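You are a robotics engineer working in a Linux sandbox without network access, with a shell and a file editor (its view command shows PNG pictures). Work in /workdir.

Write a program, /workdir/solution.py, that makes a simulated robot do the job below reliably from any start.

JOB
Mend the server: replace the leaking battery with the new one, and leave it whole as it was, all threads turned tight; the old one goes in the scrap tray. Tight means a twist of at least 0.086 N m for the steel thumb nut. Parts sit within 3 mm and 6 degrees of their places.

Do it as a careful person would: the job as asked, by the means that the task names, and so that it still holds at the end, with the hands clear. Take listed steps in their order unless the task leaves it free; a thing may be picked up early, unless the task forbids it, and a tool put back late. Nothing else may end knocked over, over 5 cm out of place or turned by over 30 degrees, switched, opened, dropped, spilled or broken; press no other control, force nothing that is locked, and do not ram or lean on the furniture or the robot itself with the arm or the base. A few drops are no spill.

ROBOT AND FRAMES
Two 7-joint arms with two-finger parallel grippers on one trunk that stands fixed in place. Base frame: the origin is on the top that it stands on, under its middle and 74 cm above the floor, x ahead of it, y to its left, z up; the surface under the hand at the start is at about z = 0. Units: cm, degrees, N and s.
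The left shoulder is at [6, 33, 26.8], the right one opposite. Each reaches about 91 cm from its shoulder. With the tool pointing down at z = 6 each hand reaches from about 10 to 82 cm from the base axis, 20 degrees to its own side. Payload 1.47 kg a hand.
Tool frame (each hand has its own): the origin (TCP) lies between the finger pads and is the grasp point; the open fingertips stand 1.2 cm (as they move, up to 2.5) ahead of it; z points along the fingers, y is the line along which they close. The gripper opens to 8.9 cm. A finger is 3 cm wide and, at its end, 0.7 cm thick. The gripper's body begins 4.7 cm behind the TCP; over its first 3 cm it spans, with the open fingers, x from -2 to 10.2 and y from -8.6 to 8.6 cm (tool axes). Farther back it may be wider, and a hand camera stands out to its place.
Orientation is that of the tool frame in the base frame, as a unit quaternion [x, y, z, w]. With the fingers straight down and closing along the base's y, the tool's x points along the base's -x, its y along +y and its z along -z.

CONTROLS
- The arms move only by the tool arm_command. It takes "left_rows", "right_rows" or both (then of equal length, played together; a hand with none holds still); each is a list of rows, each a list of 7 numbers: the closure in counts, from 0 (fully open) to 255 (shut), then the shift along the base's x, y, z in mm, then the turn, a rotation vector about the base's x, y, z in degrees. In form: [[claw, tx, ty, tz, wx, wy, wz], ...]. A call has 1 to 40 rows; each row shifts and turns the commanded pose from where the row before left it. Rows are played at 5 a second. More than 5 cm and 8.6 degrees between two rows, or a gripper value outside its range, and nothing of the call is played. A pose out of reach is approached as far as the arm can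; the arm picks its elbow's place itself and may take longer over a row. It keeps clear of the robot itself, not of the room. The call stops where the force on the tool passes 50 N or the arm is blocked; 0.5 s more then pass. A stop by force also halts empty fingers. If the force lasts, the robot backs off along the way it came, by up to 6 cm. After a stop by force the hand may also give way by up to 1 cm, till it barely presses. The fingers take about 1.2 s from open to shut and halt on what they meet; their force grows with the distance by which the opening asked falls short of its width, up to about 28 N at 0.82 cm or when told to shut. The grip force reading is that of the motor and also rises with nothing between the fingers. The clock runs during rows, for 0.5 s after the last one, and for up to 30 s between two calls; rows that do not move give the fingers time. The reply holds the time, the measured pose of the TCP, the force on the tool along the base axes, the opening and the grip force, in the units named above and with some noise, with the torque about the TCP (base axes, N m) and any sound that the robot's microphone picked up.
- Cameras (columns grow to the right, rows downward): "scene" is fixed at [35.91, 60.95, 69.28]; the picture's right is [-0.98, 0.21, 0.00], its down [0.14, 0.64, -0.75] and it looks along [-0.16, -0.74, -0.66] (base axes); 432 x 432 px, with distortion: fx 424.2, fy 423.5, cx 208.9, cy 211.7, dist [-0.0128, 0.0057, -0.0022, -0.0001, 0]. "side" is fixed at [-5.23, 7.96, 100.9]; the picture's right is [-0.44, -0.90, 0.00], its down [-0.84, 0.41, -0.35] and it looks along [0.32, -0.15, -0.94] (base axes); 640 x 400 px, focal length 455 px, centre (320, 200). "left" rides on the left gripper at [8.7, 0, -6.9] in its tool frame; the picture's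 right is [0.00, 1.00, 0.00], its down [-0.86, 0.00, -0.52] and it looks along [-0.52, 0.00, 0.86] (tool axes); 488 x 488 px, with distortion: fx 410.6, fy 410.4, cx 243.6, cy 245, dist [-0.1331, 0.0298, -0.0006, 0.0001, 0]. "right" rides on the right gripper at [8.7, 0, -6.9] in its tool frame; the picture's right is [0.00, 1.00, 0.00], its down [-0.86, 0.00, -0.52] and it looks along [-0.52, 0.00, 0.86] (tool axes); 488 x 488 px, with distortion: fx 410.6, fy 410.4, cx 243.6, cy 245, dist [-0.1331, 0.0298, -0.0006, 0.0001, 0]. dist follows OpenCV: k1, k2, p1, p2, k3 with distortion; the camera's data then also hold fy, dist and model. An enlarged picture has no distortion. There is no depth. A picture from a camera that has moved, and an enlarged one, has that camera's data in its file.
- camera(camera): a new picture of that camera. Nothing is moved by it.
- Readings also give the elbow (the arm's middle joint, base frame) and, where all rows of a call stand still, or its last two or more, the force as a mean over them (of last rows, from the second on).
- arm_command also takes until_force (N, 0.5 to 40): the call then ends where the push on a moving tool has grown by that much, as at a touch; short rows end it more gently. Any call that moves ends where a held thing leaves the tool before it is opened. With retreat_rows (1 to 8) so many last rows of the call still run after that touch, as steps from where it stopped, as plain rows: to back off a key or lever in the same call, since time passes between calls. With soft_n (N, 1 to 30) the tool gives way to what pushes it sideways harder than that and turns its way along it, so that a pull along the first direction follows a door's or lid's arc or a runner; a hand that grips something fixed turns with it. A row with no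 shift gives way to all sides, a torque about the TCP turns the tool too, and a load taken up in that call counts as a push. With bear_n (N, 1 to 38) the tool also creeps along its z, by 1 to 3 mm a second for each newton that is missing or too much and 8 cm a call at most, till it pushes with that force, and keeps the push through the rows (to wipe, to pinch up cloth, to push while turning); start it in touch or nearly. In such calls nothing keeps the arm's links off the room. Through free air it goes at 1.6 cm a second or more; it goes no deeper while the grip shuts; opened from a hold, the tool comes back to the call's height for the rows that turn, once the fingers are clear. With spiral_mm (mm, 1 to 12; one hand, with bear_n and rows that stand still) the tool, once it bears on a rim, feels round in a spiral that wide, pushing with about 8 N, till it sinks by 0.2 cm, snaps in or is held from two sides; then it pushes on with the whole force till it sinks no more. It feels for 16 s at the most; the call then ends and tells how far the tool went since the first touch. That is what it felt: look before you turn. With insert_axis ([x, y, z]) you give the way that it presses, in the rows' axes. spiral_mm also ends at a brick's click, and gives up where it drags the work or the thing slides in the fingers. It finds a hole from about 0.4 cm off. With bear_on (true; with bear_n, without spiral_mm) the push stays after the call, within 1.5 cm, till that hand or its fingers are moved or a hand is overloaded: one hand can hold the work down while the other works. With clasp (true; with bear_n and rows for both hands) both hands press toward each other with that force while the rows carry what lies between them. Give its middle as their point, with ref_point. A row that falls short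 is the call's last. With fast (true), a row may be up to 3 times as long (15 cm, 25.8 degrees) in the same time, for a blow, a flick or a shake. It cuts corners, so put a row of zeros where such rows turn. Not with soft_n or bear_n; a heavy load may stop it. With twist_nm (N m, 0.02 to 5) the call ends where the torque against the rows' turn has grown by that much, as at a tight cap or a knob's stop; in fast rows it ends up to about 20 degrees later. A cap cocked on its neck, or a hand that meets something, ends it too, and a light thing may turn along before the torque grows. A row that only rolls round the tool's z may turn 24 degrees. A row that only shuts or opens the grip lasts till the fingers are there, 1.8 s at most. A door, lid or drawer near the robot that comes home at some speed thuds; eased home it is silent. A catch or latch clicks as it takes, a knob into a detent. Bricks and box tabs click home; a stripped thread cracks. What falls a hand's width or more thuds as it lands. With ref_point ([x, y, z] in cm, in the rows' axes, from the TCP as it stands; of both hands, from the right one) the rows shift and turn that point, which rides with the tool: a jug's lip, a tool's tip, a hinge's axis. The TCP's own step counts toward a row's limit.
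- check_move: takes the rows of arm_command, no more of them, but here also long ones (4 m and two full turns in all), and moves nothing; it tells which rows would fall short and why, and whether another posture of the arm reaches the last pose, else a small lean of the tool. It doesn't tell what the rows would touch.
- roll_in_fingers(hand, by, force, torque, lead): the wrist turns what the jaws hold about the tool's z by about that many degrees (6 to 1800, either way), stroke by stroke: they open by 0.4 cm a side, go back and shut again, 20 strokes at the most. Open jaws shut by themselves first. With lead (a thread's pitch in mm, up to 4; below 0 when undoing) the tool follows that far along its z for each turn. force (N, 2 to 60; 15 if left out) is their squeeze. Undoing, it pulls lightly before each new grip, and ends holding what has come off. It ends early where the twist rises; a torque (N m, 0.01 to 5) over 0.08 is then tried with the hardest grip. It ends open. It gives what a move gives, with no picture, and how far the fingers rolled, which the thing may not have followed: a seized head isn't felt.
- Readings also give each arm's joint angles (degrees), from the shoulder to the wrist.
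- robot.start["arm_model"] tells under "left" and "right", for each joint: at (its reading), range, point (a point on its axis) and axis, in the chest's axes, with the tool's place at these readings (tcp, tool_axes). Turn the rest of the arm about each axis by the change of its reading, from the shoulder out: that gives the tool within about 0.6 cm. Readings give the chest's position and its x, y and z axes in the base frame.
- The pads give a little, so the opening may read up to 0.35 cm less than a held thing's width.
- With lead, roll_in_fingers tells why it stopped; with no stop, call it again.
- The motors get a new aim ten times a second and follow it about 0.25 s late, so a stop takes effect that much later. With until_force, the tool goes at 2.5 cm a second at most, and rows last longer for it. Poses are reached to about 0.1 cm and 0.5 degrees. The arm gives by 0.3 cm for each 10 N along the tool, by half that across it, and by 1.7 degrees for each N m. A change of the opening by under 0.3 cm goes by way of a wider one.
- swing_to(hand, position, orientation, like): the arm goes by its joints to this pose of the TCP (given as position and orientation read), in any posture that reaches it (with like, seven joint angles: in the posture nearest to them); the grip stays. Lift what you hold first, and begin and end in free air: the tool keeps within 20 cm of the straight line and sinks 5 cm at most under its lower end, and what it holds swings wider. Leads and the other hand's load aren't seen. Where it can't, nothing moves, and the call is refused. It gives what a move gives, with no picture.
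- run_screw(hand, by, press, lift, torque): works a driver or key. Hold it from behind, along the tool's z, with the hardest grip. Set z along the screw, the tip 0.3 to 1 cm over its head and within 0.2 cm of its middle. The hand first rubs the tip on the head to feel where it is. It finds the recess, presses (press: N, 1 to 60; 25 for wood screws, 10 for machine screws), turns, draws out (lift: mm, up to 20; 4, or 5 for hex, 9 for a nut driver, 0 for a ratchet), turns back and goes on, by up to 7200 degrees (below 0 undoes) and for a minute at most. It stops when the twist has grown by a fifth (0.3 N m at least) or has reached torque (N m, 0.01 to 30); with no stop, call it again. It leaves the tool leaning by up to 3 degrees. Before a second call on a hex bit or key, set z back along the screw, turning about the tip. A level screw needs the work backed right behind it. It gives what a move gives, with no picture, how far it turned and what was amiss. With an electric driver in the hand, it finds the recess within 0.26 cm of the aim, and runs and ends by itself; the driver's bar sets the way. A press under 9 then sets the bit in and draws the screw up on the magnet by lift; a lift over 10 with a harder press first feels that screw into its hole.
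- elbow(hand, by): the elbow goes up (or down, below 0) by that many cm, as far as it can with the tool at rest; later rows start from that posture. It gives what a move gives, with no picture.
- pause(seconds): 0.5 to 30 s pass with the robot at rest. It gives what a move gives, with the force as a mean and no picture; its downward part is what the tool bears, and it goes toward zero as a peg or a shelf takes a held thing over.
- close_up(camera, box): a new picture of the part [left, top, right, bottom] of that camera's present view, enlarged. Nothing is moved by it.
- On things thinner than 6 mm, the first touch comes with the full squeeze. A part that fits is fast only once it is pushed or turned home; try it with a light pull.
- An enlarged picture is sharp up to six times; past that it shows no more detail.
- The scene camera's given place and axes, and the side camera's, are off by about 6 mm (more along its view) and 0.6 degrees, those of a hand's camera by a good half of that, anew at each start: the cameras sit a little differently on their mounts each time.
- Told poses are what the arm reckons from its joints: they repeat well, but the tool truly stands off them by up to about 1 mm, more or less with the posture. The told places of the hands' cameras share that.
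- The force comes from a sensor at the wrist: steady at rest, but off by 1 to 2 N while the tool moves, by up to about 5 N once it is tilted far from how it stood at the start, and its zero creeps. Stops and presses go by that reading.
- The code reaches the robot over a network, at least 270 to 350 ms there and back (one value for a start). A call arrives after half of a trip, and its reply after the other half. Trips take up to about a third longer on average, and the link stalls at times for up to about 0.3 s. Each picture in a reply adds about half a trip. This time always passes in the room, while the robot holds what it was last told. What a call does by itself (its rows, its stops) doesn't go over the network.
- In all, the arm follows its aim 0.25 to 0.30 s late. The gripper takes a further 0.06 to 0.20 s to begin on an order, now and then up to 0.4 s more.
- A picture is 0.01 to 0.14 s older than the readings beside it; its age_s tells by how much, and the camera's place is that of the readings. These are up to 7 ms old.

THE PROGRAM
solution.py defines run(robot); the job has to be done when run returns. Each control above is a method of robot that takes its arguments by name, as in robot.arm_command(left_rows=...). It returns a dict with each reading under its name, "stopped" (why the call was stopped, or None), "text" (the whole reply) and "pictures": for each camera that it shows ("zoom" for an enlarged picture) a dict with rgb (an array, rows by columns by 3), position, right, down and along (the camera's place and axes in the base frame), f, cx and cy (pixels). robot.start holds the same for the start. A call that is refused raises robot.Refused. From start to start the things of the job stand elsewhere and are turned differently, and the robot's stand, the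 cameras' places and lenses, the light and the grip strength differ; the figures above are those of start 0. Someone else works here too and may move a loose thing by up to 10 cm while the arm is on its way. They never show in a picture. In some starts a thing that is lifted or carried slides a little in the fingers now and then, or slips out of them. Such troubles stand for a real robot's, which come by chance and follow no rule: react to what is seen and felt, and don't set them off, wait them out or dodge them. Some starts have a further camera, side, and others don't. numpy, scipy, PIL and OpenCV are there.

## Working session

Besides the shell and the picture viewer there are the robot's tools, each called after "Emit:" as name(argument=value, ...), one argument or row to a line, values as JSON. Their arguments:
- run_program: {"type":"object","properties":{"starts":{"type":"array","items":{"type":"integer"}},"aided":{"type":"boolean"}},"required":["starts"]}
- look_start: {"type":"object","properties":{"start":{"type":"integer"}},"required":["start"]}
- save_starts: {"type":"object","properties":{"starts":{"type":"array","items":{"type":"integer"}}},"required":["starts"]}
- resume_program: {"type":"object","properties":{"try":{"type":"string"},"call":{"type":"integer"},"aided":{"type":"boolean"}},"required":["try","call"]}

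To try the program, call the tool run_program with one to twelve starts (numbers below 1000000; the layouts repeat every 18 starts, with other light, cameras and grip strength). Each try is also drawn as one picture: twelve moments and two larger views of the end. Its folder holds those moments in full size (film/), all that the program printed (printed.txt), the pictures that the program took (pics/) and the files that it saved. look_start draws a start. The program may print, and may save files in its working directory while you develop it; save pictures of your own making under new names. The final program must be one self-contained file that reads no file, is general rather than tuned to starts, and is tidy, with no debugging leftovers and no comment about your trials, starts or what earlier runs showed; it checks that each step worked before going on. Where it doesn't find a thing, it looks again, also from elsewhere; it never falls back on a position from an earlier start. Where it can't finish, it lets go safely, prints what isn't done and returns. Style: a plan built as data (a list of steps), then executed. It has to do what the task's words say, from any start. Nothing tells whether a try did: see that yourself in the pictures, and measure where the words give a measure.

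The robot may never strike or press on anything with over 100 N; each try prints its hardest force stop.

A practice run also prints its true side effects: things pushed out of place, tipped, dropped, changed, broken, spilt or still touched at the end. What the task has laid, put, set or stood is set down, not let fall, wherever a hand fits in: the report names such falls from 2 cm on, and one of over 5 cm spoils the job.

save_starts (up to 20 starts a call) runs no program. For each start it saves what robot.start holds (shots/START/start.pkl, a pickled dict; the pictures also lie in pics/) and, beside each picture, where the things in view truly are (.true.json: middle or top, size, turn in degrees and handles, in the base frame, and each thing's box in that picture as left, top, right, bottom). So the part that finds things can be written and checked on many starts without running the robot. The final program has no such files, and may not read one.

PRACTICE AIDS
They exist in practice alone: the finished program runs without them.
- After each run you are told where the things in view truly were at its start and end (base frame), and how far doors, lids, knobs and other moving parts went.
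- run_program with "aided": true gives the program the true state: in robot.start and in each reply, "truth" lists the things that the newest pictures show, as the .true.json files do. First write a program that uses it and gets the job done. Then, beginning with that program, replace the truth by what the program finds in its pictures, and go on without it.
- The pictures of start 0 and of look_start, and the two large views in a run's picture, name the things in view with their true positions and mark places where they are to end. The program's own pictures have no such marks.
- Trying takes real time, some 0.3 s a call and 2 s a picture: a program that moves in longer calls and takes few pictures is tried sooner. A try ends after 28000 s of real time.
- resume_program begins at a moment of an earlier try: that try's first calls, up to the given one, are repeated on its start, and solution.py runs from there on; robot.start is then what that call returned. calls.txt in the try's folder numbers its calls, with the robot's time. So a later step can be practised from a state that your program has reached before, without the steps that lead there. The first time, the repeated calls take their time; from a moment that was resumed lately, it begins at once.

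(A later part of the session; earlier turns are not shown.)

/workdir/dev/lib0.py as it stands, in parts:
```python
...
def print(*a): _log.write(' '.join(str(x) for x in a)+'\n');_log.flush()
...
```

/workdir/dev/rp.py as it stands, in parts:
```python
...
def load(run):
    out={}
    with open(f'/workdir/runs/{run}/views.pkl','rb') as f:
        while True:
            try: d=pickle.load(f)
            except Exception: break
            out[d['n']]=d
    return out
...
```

```bash
cd /workdir/dev; sed -n 331,639p src/5_job.py; cat shim.py; cat drop1.py
```

```text
        self.inspect(host or part, before @ choice.grip)
        if not near(before, part.pose, 3, 15):
            raise Setback(f"the {part.name} lies differently")
        self.grasp(part, part.pose @ choice.grip)
        grasped = arm.aim
        part.leave()
        along, _, depth = (inv(arm.tool) @ part.pose @ choice.grip)[:3, 3]
        arm.load, arm.held = part, shift(along, 0, depth) @ inv(choice.grip)
        if arm.go(shift(z=part.kind.entry + 0.5 if host else 0.5) @ grasped, pace=0.4, until_force=5):
            arm.go(grasped, pace=GENTLE_PACE, until_force=2 * TOUCH)
            arm.load = None
            if host:
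                part.join(host)
            raise Setback(f"the {part.name} sticks")

    def lower(self, goal, above, force=TOUCH):
        """Lower the load to that height over its goal, or until it touches; gives its height."""
        arm = self.arm
        arm.go(shift(z=above) @ goal @ inv(arm.held), pace=GENTLE_PACE, until_force=force)
        return arm.load.pose[2, 3] - goal[2, 3]

    def poise(self, goal, above):
        """Bring the load exactly over its goal, allowing for how it sits in the fingers."""
        arm = self.arm
        self.travel(self.hover(goal @ inv(arm.held)))
        self.measure_hold()
        self.require(arm.line(goal @ inv(arm.held)))
        arm.settle(shift(z=above) @ goal @ inv(arm.held))

    def release(self, opening):
        arm = self.arm
        arm.load = None
        arm.fingers(min(opening, WIDE_OPEN))
        arm.go(at_height(arm.aim, min(self.hover(arm.aim)[2, 3], HIGH)))

    def set_down(self, part, goal):
        self.poise(goal, 3.2 if goal[2, 3] > 0.1 else 2.2)
        if abs(self.lower(goal, -0.9)) > 0.6:
            self.bench.heights[self.bench.under(part, 0)] += 2
            raise Setback(f"the {part.name} did not come to rest at the right height")
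        part.place, part.undone = goal, 0.0
        self.release(part.kind.width + FINGER_ROOM)

    def insert(self, part, seat, depth):
        """Lower the load into the server until it rests at that height over the seat."""
        arm = self.arm
        for _ in range(2):
            self.inspect(self.server, self.server.pose @ seat @ inv(arm.held))
            goal = self.server.pose @ seat
            self.poise(goal, max(part.kind.entry, part.height - 1.8) + 0.4)
            height = self.lower(goal, depth - 0.45)
            for radius in (0.15, 0.3):
                if height > depth + SEATED:
                    arm.feel_round(radius)
                    height = self.lower(at_height(part.pose, goal[2, 3]), depth - 0.45, 2 * TOUCH)
            if abs(height - depth) <= SEATED:
                return
            arm.go(self.hover(arm.aim), pace=0.5)
        self.lay_aside(part)
        raise Setback(f"the {part.name} does not go into the server")

    def sits(self, part):
        """Look whether a part sits in its place in the server."""
        self.inspect(self.server, at_height(self.arm.aim, 0))
        rest = self.server.kind.prisms + [prism for other in self.server.stack if other is not part
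                                          for prism in other.seated]
        pose, share = fit([self.view], part.prisms, part.pose, (0.1, 0.1, 0.1, 1, 1, 2),
                          [(self.server.pose, rest)])
        return share > 0.3 and near(pose, part.pose, 0.25, 4)

    # ---- nuts

    def sweep(self, stance, nut):
        """The longest run of hand turns that are free at a nut, clockwise end first, and its cost."""
        radius, bearing, height, _ = stance.polar(
            self.server.pose @ nut.seat @ shift(z=nut.undone) @ NUT.grips[0])
        poses = stance.pose(radius, bearing, height, around(150, SWEEP_STEP))
        cost = self.awkwardness(stance, poses, NUT.width + FINGER_ROOM, self.relief(self.server), 5)
        runs, count = ndimage.label(cost < 6)
        if not count:
            return poses[:0], np.inf
        run = runs == np.bincount(runs)[1:].argmax() + 1
        return poses[run], np.median(cost[run]) + 60 / run.sum()

    def stroke(self, nut, way):
        """The pose to begin turning a nut at (way is 1 to undo it), and how far the hand can turn."""
        poses = list(self.sweep(self.stance, nut)[0][::way])
        while poses and not self.arm.reaches(self.way_to(poses[0])):
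            del poses[0]
        while poses and not self.arm.reaches(self.way_to(poses[0]) + poses):
            del poses[-1]
        if len(poses) < 6:
            self.stance.balks += poses
            raise Setback(f"the {self.arm.side} hand has no room to turn the {nut.name}")
        return poses[0], SWEEP_STEP * (len(poses) - 1)

    def take_hold(self, nut, way):
        """Grip a nut on its rod, ready to turn it that way; gives the angle of a stroke."""
        self.adopt(min(self.stances, key=lambda stance: self.sweep(stance, nut)[1]
                       + self.change_cost(stance)))
        self.calibrate(self.server)
        pose, angle = self.stroke(nut, way)
        grip = inv(nut.pose) @ pose
        self.inspect(self.server, pose @ spin(-20 * way))
        self.grasp(nut, nut.pose @ grip)
        return angle

    def turns_tight(self):
        """Grip the nut and turn it on in small steps; True once the measured twist is high enough.

        The hand bears down a little meanwhile, so that the server does not turn along.
        """
        arm = self.arm

        def twist_after(angle):
            arm.go(arm.aim @ spin(angle))
            return arm.torque[2]

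        zero = np.mean([twist_after(0) for _ in range(3)])
        arm.fingers(0)
        arm.go(shift(z=-BEARING_DOWN) @ arm.aim)
        twists, tight = [], False
        while not tight and len(twists) < 20 and (len(twists) < 10 or np.mean(twists[-4:]) > 0.04):
            twists.append(twist_after(3) - zero)
            tight = sum(twists[-2:]) / 2 > TIGHT or sum(twists[-5:]) / 5 > 0.8 * TIGHT
        arm.go(shift(z=BEARING_DOWN) @ arm.aim)
        arm.fingers(NUT_OPENING)
        return tight

    def comes_off(self):
        """Pull lightly at the gripped nut; if its thread holds it, go back."""
        gripping = self.arm.aim
        held = self.arm.go(shift(z=0.7) @ gripping, pace=0.08, until_force=2.5)
        if held:
            self.arm.go(gripping)
        return not held

    # ---- the steps

    def survey(self):
        if not self.stance:
            for stance in self.stances[1::-1]:
                stance.swing(stance.pose(EASY_REACH, stance.polar(stance.arm.tool)[1], HIGH, 0))
                if stance is not self.stances[0]:
                    stance.arm.park()
            self.stance = self.stances[0]
        views = self.panorama()
        for thing in (self.server, self.tray, self.spare):
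            if not self.recognise(views, thing, (25, 0), 70):
                raise Setback(f"the {thing.name} is nowhere to be seen")
            self.bench.heights[self.bench.under(thing, 2 + thing.height / 4)] = 0
        self.adopt(min(self.stances, key=lambda stance: self.change_cost(stance) + min(
            self.sweep(stance, self.parts[nut])[1] for nut in NUTS)))
        self.calibrate(self.server)

    def unscrew(self, nut):
        stroke = self.take_hold(nut, 1)
        arm, turned = self.arm, nut.undone / THREAD_LEAD * 360
        while turned < 2 * THREAD_ANGLE:
            rise = min(stroke / 360 * THREAD_LEAD, THREAD_LENGTH - nut.undone)
            arm.roll(0, stroke, rise)
            turned, nut.undone = turned + stroke, nut.undone + rise
            if abs(arm.opening - NUT.width) > 0.35:
                raise Setback(f"the fingers lost the {nut.name}")
            if turned > THREAD_ANGLE + 60 and self.comes_off():
                nut.leave()
                arm.load, arm.held = nut, inv(NUT.grips[0])
                arm.go(self.hover(shift(z=-2) @ arm.aim), pace=1)
                return
            arm.roll(NUT_OPENING, -stroke)
        raise Setback(f"the {nut.name} does not come off")

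    def take_off(self, nut):
        if nut.host:
            self.unscrew(nut)
        self.lay_aside(nut)

    def lay_aside(self, part):
        self.set_down(part, self.fetch(part, *self.spots(part)))

    def scrap(self, part):
        x, yaw = grid((0, -1, 1), range(0, 360, 30)).T
        places = upright(x, 0, 0.3, yaw)
        goal = self.fetch(part, self.tray.pose @ places, 0.2 * abs(x) + 0.3 * (yaw % 180 > 0), self.tray)
        place = inv(self.tray.pose) @ goal
        self.inspect(self.tray, goal @ inv(self.arm.held))
        self.set_down(part, self.tray.pose @ place)

    def put_in(self, part):
        if part.host and self.sits(part):
            return
        self.fetch(part, (self.server.pose @ part.seat)[None], np.zeros(1), self.server)
        self.insert(part, part.seat, 0)
        part.join(self.server)
        self.release(part.kind.width + FINGER_ROOM)
        if not self.sits(part):
            raise Setback(f"the {part.name} does not sit right")

    def start_nut(self, nut):
        seats = self.server.pose @ nut.seat @ spin(np.arange(0, 360, 30))
        self.fetch(nut, seats, np.zeros(len(seats)), self.server)
        arm = self.arm
        pose, angle = self.stroke(nut, -1)
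        self.insert(nut, nut.seat @ spin(yaw_of(pose @ arm.held) - yaw_of(self.server.pose)), THREAD_LENGTH)
        turns = span(0, -angle, 8)
        axis = frame(origin=nut.pose[:3, 3])
        arm.play(list(axis @ upright(0, 0, turns / 360 * THREAD_LEAD - 0.04, turns) @ inv(axis) @ arm.aim),
                 twist_nm=0.12)
        if self.comes_off():
            self.lay_aside(nut)
            raise Setback(f"the thread has not taken the {nut.name}")
        nut.join(self.server)
        nut.undone = THREAD_LENGTH - angle / 360 * THREAD_LEAD
        self.release(NUT_OPENING)

    def tighten(self, nut):
        stroke = self.take_hold(nut, -1)
        arm, start = self.arm, shift(z=-nut.undone) @ self.arm.aim
        for _ in range(int(2 * THREAD_ANGLE / stroke)):
            snug = arm.roll(0, -stroke, -min(stroke / 360 * THREAD_LEAD, nut.undone), twist_nm=0.09)
            turned = (yaw_of(start) - yaw_of(arm.tool) + 20) % 360 - 20
            nut.undone = max(nut.undone - turned / 360 * THREAD_LEAD, 0)
            if snug:
                arm.fingers(NUT_OPENING)
                arm.go(shift(z=nut.undone) @ start @ spin(turned))
            arm.roll(NUT_OPENING, turned)
            if snug:
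                if self.turns_tight():
                    nut.undone = 0.0
                    self.release(NUT_OPENING)
                    if not self.sits(nut):
                        raise Setback(f"the {nut.name} is not down on the cover")
                    return
                arm.go(shift(z=nut.undone) @ start)
        raise Setback(f"the {nut.name} does not get tight")

    def put_on(self, nut):
        if not nut.host:
            self.start_nut(nut)
        self.tighten(nut)

    def withdraw(self):
        self.travel(self.stance.gate)

    # ---- setbacks

    def recover(self):
        """Get the hand clear, and find whatever is no longer where it was."""
        if not self.stance:
            return
        if self.arm.load:
            self.arm.go(self.hover(shift(z=-2) @ self.arm.aim), pace=1)
        else:
            self.release(self.arm.opening + 0.9)
        for part in self.parts.values():
            if part.lost:
                self.find(part)

    def attempt(self, step):
        """Carry out a step, trying again after setbacks; gives the last of them if it fails."""
        trouble = None
        for _ in range(ATTEMPTS):
            try:
                if trouble:
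                    self.recover()
                return step.action(self, *(self.parts[name] for name in step.parts))
            except (Setback, self.robot.Refused) as setback:
                trouble = setback
        return trouble

    def give_up(self):
        try:
            if self.stance and self.arm.load:
                self.lay_aside(self.arm.load)
            if self.stance:
                self.release(self.arm.opening + 0.9)
                self.withdraw()
        except (Setback, self.robot.Refused) as setback:
            print(f"Could not clear up: {setback}.")


# ---------------------------------------------------------------------------- the plan

Step = namedtuple("Step", "words action parts", defaults=[()])

ATTEMPTS = 7
NUTS = ["left nut", "right nut"]
LAYERS = ["cover", "drive board", "main board", "battery clamp"]
PLAN = [
    Step("find the server, the new battery and the scrap tray", Job.survey),
    *(Step(f"unscrew the {nut} and lay it aside", Job.take_off, [nut]) for nut in NUTS),
    *(Step(f"lay the {layer} aside", Job.lay_aside, [layer]) for layer in LAYERS),
    Step("put the leaking battery in the scrap tray", Job.scrap, ["leaking battery"]),
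    Step("put in the new battery", Job.put_in, ["new battery"]),
    *(Step(f"put back the {layer}", Job.put_in, [layer]) for layer in reversed(LAYERS)),
    *(Step(f"screw the {nut} on tight", Job.put_on, [nut]) for nut in NUTS),
    Step("take the hands clear", Job.withdraw),
]


def run(robot):
    job = Job(robot)
    for index, step in enumerate(PLAN):
        trouble = job.attempt(step)
        if trouble:
            job.give_up()
            print(f"Stopped: {trouble}. Not done: {'; '.join(left.words for left in PLAN[index:])}.")
            return
    print("The server is mended.")


# ======== dev shim
import time as _time, traceback as _tb, pickle as _pk, functools as _ft
np.set_printoptions(precision=2,suppress=True,linewidth=200)
_log=open('log.txt','w');_S={'n':0,'t':0,'pic':0}
def L(*a): _log.write(' '.join(str(x) for x in a)+'\n');_log.flush()
def _f(x):
    if isinstance(x,Part): return x.name
    if isinstance(x,Stance): return x.arm.side+('F' if x.flipped else 'N')
    if isinstance(x,np.ndarray) and x.shape==(4,4):
        z=x[:3,2]*np.sign(x[2,2]);return '<%.2f %.2f %.2f y%.1f t%.1f,%.1f>'%(*x[:3,3],yaw_of(x),*np.degrees(z[:2]))
    if isinstance(x,np.ndarray) and x.size>8: return 'arr%s'%(x.shape,)
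    if isinstance(x,(float,np.floating)): return '%.2f'%x
    if isinstance(x,(list,tuple)): 
        if len(x) and isinstance(x[0],View): return 'v'+','.join(str(getattr(v,'n','?')) for v in x[:7])
        if len(x) and isinstance(x[0],Prism): return 'P%d'%len(x)
        return '('+' '.join(_f(y) for y in x[:4])+')'
    return str(x)
def _wrap(owner,name,pre=False,nargs=9):
    fn=owner[name] if isinstance(owner,dict) else getattr(owner,name)
    k=0 if isinstance(owner,dict) else 1
    def w(*a,**kw):
        if pre: L(' >',name,*map(_f,a[k:k+nargs]))
        t=_time.process_time();r=fn(*a,**kw);t=_time.process_time()-t
        if not pre or r is not None: L(' =',name,*map(_f,a[k:k+nargs]),'->',_f(r),'(%.1fs)'%t if t>1 else '')
        return r
    if isinstance(owner,dict): owner[name]=w
    else: setattr(owner,name,w)
class _Proxy:
    def __init__(s,r): s.r=r;s.start=r.start;s.Refused=r.Refused
    def __getattr__(s,name):
        def call(**kw):
            _S['n']+=1
            try: r=getattr(s.r,name)(**kw)
            except Exception as e: L('  #%d'%_S['n'],name,'REFUSED',e,str(kw)[:300]);raise
            h=kw.get('hand') or kw.get('camera') or ('left' if 'left_rows' in kw else 'right')
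            if name=='check_move':
                if 'fall short' in r['text']: L('  #%d'%_S['n'],'CHECK',r['text'][:400])
            elif 'time_s' in r:
                T=frame(Rotation.from_quat(r[h+'_orientation']).as_matrix(),r[h+'_position'])
                ex=[l for l in r['text'].split('\n') if l and not l.startswith(('left_','right_','chest','time_s','left joints','right joints','stopped','truth'))]
                L('  #%d'%_S['n'],'t%.0f'%r['time_s'],name[:5],h[0],len(kw.get(h+'_rows',[])),{k:v for k,v in kw.items() if k in('until_force','twist_nm','bear_n','spiral_mm','soft_n')} or '',_f(T),'w',r[h+'_gripper_width'],'F',r[h+'_contact_force'],'Tz',r[h+'_torque'][2],'q',[round(a) for a in r[h+'_joint angles']],'el',[round(a) for a in r[h+'_elbow']],('STOP '+r['stopped'][8:110]) if r['stopped'] else '',ex or '')
            if name in('camera','close_up') and r.get('truth'):
                t=r['truth'];t=t['things'] if isinstance(t,dict) else t
                L('  #%d'%_S['n'],'truth',[(o['name'].split()[-2][:4]+o['name'].split()[-1][:4],o['centre'],o['yaw'],o['tilt']) for o in t if 'centre' in o and o['name'] not in ('server leaflet','coffee mug')])
            return r
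        return call
_vi=View.__init__
def _vinit(s,*a,**k): _vi(s,*a,**k);s.n=_S['n']
View.__init__=_vinit
_ap=Arm.picture
def _picture(s):
    v=_ap(s);job=_S['job']
    st={p.name:(p.place,p.host and p.host.name,p.undone) for p in job.parts.values()}
    _pk.dump(dict(rgb=cv2.imencode('.png',v.rgb.astype(np.uint8))[1],told=v.told,mount=v.mount,focal=v.focal,centre=v.centre,lens=v.lens,tool=s.tool,opening=s.opening,side=s.side,cal=s.calibrated,load=s.load and s.load.name,held=s.held,parts=st,stack=[p.name for p in job.server.stack],n=_S['n']),_S['views']);_S['views'].flush()
    return v
Arm.picture=_picture
for _n in ('sightings','colour_share'): _wrap(globals(),_n,nargs=3)
_wrap(globals(),'fit',nargs=3)
for _n in 'adopt find inspect calibrate grasp poise set_down insert recover give_up'.split():
    if hasattr(Job,_n): _wrap(Job,_n,True)
for _n in 'lower sits turns_tight take_hold'.split():
    if hasattr(Job,_n): _wrap(Job,_n)
_wrap(Job,'choose',nargs=1)
_mh=Job.measure_hold
def _mhold(s,*a):
    b=s.arm.held;r=_mh(s,*a);L(' = HOLD',s.arm.load.name,_f(b),'change',gap(b,s.arm.held),r);return r
Job.measure_hold=_mhold
def _sinit(s,*a): Exception.__init__(s,*a);L('!! SETBACK',*a);_S.setdefault('sb',[]).append('#%d %s'%(_S['n'],a[0]))
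Setback.__init__=_sinit
_at=Job.attempt
def _attempt(s,step):
    _S['job']=s;L('== STEP',step.words,'call',_S['n'])
    r=_at(s,step)
    _pk.dump((s.bench.heights,s.bench.mat),open('bench.pkl','wb'))
    if step.action is Job.survey: _pk.dump((s.bench.heights,s.bench.mat),open('bench0.pkl','wb'));L('limit',s.bench.right_limit)
    L('mounts',[untwist(a.mount) for a in s.arms]) if step.action is Job.withdraw else 0
    if _STOP and _STOP in step.words: raise SystemExit
    return r
Job.attempt=_attempt
_run=run
def run(robot):
    _S['views']=open('views.pkl','wb');t=_time.time()
    try: _run(_Proxy(robot))
    except SystemExit: pass
    except Exception: L(_tb.format_exc());print(_tb.format_exc()[-600:])
    print('setbacks:',_S.get('sb',[])[:12],'cpu %.0f wall %.0f'%(_time.process_time(),_time.time()-t))

# ======== dev: collect pictures of dropped parts
_rng=np.random.default_rng()
_sd=Job.set_down
_NAMES={'new battery':'new battery','leaking battery':'leaking battery','battery clamp':'battery clamp','main board':'main board','drive board':'drive board','cover':'server cover','left nut':'steel thumb nut','right nut':'steel thumb nut'}
def _drop(s,part,path,k):
    arm=s.arm
    if k>30: arm.play(path[:k-20]);path=path[k-20:];k=20
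    rows=arm.rows(path[:k+3]);arm.set_fingers(part.kind.width+1.5)
    for r in rows[arm.side+'_rows'][k:]: r[0]=arm.closure
    arm.read(s.robot.arm_command(**rows));arm.aim=arm.tool;part.place=at_height(upright(*arm.tool[:3,3],yaw_of(arm.tool@arm.held)),0);arm.load=None
    L('DROP',part.name,_f(part.place));s.release(5)
    s.views_from(s.ring(s.stance,part,27,7),4)
    t=s.robot.camera(camera=arm.side)['truth'];t=t['things'] if isinstance(t,dict) else t
    twins=[p.pose for p in s.parts.values() if p.kind is part.kind and p is not part]
    c=[o for o in t if o['name']==_NAMES[part.name] and 'centre' in o and all(norm(w[:2,3]-o['centre'][:2])>1 for w in twins)]
    if not c: print('DROP',part.name,'unseen');return
    o=c[0];loc=apply(inv(s.server.pose),[o['centre']])[0];print('DROP',part.name,apply(inv(s.server.pose),[part.place[:3,3]])[0,:2].round(0),'->',loc.round(1),o['tilt'])
    part.place=upright(*o['centre'][:2],0,o['yaw'])
    s.views_from(s.ring(s.stance,part,17,6)[::-1],4)
    if abs(loc[0])<6.6 and abs(loc[1])<3.5 and part.kind is not NUT: raise SystemExit
def _setdown(s,part,goal):
    if _rng.random()>(0.3 if part.kind is COVER else 0.8): return _sd(s,part,goal)
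    path=s.way_to(s.hover(goal@inv(s.arm.held)));d=_rng.uniform(1.5,8)
    k=next((i for i,p in enumerate(path) if norm(p[:2,3]-s.arm.aim[:2,3])>d),len(path)-3)
    _drop(s,part,path,max(k-1,0))
Job.set_down=_setdown
def _scrap(s,part): s.lay_aside(part)
PLAN[7]=Step('drop leaking',_scrap,['leaking battery'])
def _newdrop(s,part):
    s.fetch(part,(s.server.pose@part.seat)[None],np.zeros(1),s.server)
    path=s.way_to(s.hover(s.server.pose@part.seat@inv(s.arm.held)));d=_rng.uniform(1.5,8)
    k=next((i for i,p in enumerate(path) if norm(p[:2,3]-path[-1][:2,3])<d),len(path)-3)
    _drop(s,part,path,max(k-1,0))
PLAN[8]=Step('drop new',_newdrop,['new battery'])
del PLAN[9:]
ATTEMPTS=2
```

```bash
cd /workdir/dev; cat t13.py t14.py rp.py ed.py; python - <<'E'
import pickle,numpy as np
D=pickle.load(open('drops.pkl','rb'))
print(type(D),len(D),D[0].keys() if isinstance(D[0],dict) else D[0])
E
```

```text
# drop dataset
from rp import *
import os
def drops(r):
    L=open(f'/workdir/runs/{r}/log.txt').read().split('\n');D=load(r);T=truths(r);out=[];n=0;cur=None
    for l in L:
        m=re.match(r'  #(\d+)',l)
        if m: n=int(m[1])
        m=re.match(r'DROP (.*) <|!! SETBACK the (.*) slipped',l)
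        if m: cur=dict(run=r,name=m[1] or m[2],views=[],truth=[]);out.append(cur)
        elif l.startswith(('== STEP',' = fit')): cur=None
        elif cur is not None and ' truth ' in l and n in D: cur['views'].append(D[n]);cur['truth']+=T[n]
    for c in out:
        if c['views']:
            others=[p[0] if not p[1] else c['views'][0]['parts']['server'][0]@dict((a,s) for a,_,s in PARTS)[k] for k,p in c['views'][0]['parts'].items() if k!=c['name'] and KIND[k] is KIND[c['name']]]
            t=[t for t in c['truth'] if t[0]==SHORT[c['name']] and all(norm(o[:2,3]-t[1][:2])>1 for o in others)]
            c['truth']=t[0] if t else None
    return [c for c in out if c['views']]
if __name__=='__main__':
    A=[c for r in sorted(os.listdir('../runs')) if r[:3] in sys.argv[1:] for c in drops(r)]
    pickle.dump(A,open('drops.pkl','wb'))
    print([(i,c['name'][-8:],len(c['views']),c['truth'] and c['truth'][3]) for i,c in enumerate(A)])
    ims=[]
    for i,c in enumerate(A):
        if c['truth'] and (c['truth'][3]>2 or c['truth'][1][2]>5):
            v=view(c['views'][-2],False);u=v.project(np.array(c['truth'][1]));h=int(410*(9 if 'nut' not in c['name'] else 3)/norm(v.pose[:3,3]-c['truth'][1]))
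            im=cv2.resize(cv2.getRectSubPix(v.rgb.astype(np.uint8),(2*h,2*h),tuple(u)),(200,200),interpolation=cv2.INTER_CUBIC);ims.append((im,i))
    mont([a for a,_ in ims],'../view/a.png',7,1,[b for _,b in ims])
from rp import *
A=pickle.load(open('drops.pkl','rb'))
def one(i):
    c=A[i];d=c['views'][0];J=job(d,c['run']);part=J.parts[c['name']];V=[view(x,False) for x in c['views']];t=time.time()
    others=[(p.pose,p.prisms) for p in J.standing(part,J.tray)];B=J.bench
    ok=ndimage.minimum_filter(B.heights,3)<3
    out=[]
    if i in (1,5,9,21,27): ok=norm(B.places-c['truth'][1][:2],axis=2)<6
    pose=part.pose
    for vs,r in ((V[:4],18 if i!=21 else 28),(V,3))[:1+(len(V)>4 and '-2' in sys.argv)]:
        pl=B.places[ok&(norm(B.places-(pose@part.kind.middle)[:2,3],axis=2)<r)]
        pose,sh=Search(vs,part.kind,others).run(pl,[pose] if r<5 else [])
        T=c['truth'];e=norm((pose@shift(z=MID[c['name']]))[:3,3]-T[1]);tl=np.degrees(np.arccos(pose[2,2].clip(-1,1)))
        out.append('err %.2f tilt %.0f/%d share %.2f %s'%(e,tl,T[3],sh,'' if e<.4 and abs(tl-T[3])<12 else 'BAD'))
    return '%d %s %s %.0fs'%(i,c['name'],' | '.join(out),time.time()-t),pose
if __name__=='__main__':
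    import multiprocessing as mp
    cv2.setNumThreads(0)
    ids=[int(a) for a in sys.argv[1:] if a[0]!='-'] or range(len(A));R={}
    with mp.Pool(2) as p:
        for i,(s,pose) in zip(ids,p.imap(one,ids)):
            R[i]=pose
            if 'BAD' in s or '-q' not in sys.argv: print(s,flush=True)
    pickle.dump(R,open('loc.pkl','wb'))
import pickle,sys,time
from util import *
import sol
from sol import *
np.set_printoptions(precision=2,suppress=True,linewidth=200)
def load(run):
    out={}
    with open(f'/workdir/runs/{run}/views.pkl','rb') as f:
        while True:
            try: d=pickle.load(f)
            except Exception: break
            out[d['n']]=d
    return out
class FR:
    start=start(0)
    class Refused(Exception): pass
def job(d,run=None):
    J=Job(FR);J.stance=J.stances[d['side']=='left']
    J.server.stack=[J.parts[n] for n in d['stack']]
    for n,(pl,h,u) in d['parts'].items():
        p=J.parts[n];p.place=pl;p.host=h and J.parts[h];p.undone=u
    a=J.arm;a.mount=d['mount'];a.calibrated=d['cal'];a.tool=a.aim=d['tool'];a.opening=d['opening'];a.load=d['load'] and J.parts[d['load']];a.held=d['held']
    if run: J.bench.heights,J.bench.mat=pickle.load(open(f'/workdir/runs/{run}/bench.pkl','rb'))
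    return J
KIND={n:k for n,k,s in PARTS}
def view(d,load=True):
    T=d['told']
    v=View(dict(rgb=cv2.imdecode(d['rgb'],1),right=T[:3,0],down=T[:3,1],along=T[:3,2],position=T[:3,3],f=d['focal'][0],fy=d['focal'][1],cx=d['centre'][0],cy=d['centre'][1],dist=d['lens']),d['mount'])
    for c in finger_corners(d['opening']): v.mask(apply(d['tool'],c),3 if d['cal'] else 20)
    if load and d['load']:
        for p in KIND[d['load']].prisms: v.mask(apply(d['tool']@d['held'],p.corners),6)
    v.n=d['n'];return v
def draw(v,items,k=1):
    o=cv2.resize(v.rgb.astype(np.uint8),None,fx=k,fy=k,interpolation=cv2.INTER_CUBIC)
    for (pose,prisms),col in zip(items,[(255,0,0),(0,255,255),(255,0,255),(255,255,0)]*5):
        for u in v.outline(pose,prisms)[2]: cv2.circle(o,tuple(int(a) for a in np.round(((u+.5)*k-.5)*16)),14,col,-1,cv2.LINE_AA,4)
    return o
def f(x):
    z=x[:3,2]*np.sign(x[2,2]);return '<%.2f %.2f %.2f y%.1f t%.1f,%.1f>'%(*x[:3,3],yaw_of(x),*np.degrees(z[:2]))
def chart(J):
    h=J.relief();o=cv2.applyColorMap((h*8).clip(0,255).astype(np.uint8),cv2.COLORMAP_JET)[...,::-1].copy();o[h==0]=(230,200,150);o[(h==0)&J.bench.mat]=(150,200,150)
    return cv2.resize(o[::-1,::-1],None,fx=2,fy=2,interpolation=cv2.INTER_NEAREST)
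import re,ast
SHORT={'server':'servbase','scrap tray':'scratray','new battery':'newbatt','leaking battery':'leakbatt','battery clamp':'battclam','main board':'mainboar','drive board':'drivboar','cover':'servcove','left nut':'thumnut','right nut':'thumnut'}
MID={'server':4.35,'scrap tray':1.5,'new battery':.96,'leaking battery':.98,'battery clamp':1.4,'main board':1.1,'drive board':.8,'cover':4.73,'left nut':.66,'right nut':.66}
def truths(run):
    out={}
    for l in open(f'/workdir/runs/{run}/log.txt'):
        m=re.match(r'  #(\d+) truth (.*)',l)
        if m: out[int(m[1])]=ast.literal_eval(m[2])
    return out
def tr(T,name,pose):
    c=[t for t in T if t[0]==SHORT[name]]
    return min(c,key=lambda t:norm(t[1]-pose[:3,3])) if c else None
import glob
def sub(a,b,count=1):
    hits=[f for f in glob.glob('/workdir/dev/src/*.py') if a in open(f).read()]
    assert len(hits)==1,(hits,a)
    s=open(hits[0]).read();assert count==0 or s.count(a)==count,(s.count(a),a)
    open(hits[0],'w').write(s.replace(a,b))
def between(a,b,new):
    hits=[f for f in glob.glob('/workdir/dev/src/*.py') if a in open(f).read()]
    assert len(hits)==1,(hits,a)
    s=open(hits[0]).read();assert s.count(a)==1,a;i=s.index(a);j=s.index(b,i+1) if b else len(s)
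    open(hits[0],'w').write(s[:i]+new+s[j:])
<class 'list'> 36 dict_keys(['run', 'name', 'views', 'truth'])
```

```bash
cd /workdir/dev; python t13.py 020 021
```

```text
[(0, 'left nut', 4, 90), (1, 've board', 4, 180), (2, 'ry clamp', 4, 0), (3, 'left nut', 8, 0), (4, 'ight nut', 8, 90), (5, 've board', 8, 180), (6, 'in board', 8, 8), (7, 'ry clamp', 8, 46), (8, ' battery', 8, 4), (9, ' battery', 8, 25), (10, 'left nut', 8, 0), (11, 'cover', 8, 16), (12, 'ight nut', 8, 0), (13, 'cover', 8, 40), (14, 'left nut', 8, 0), (15, 'ight nut', 8, 0), (16, 'cover', 8, 26), (17, 'left nut', 8, 180), (18, 'ight nut', 8, 90), (19, 'ight nut', 8, 0), (20, 'cover', 8, 180), (21, 've board', 8, 4), (22, 'left nut', 8, 0), (23, 'cover', 8, 78), (24, 've board', 8, 32), (25, 'left nut', 8, 0), (26, 'ight nut', 8, 0), (27, 'left nut', 8, 0), (28, 've board', 8, 12), (29, 'in board', 8, 3), (30, 'left nut', 8, 180), (31, 'ight nut', 8, 0), (32, 'left nut', 8, 0), (33, 'ight nut', 8, 0), (34, 've board', 8, 0)]
```

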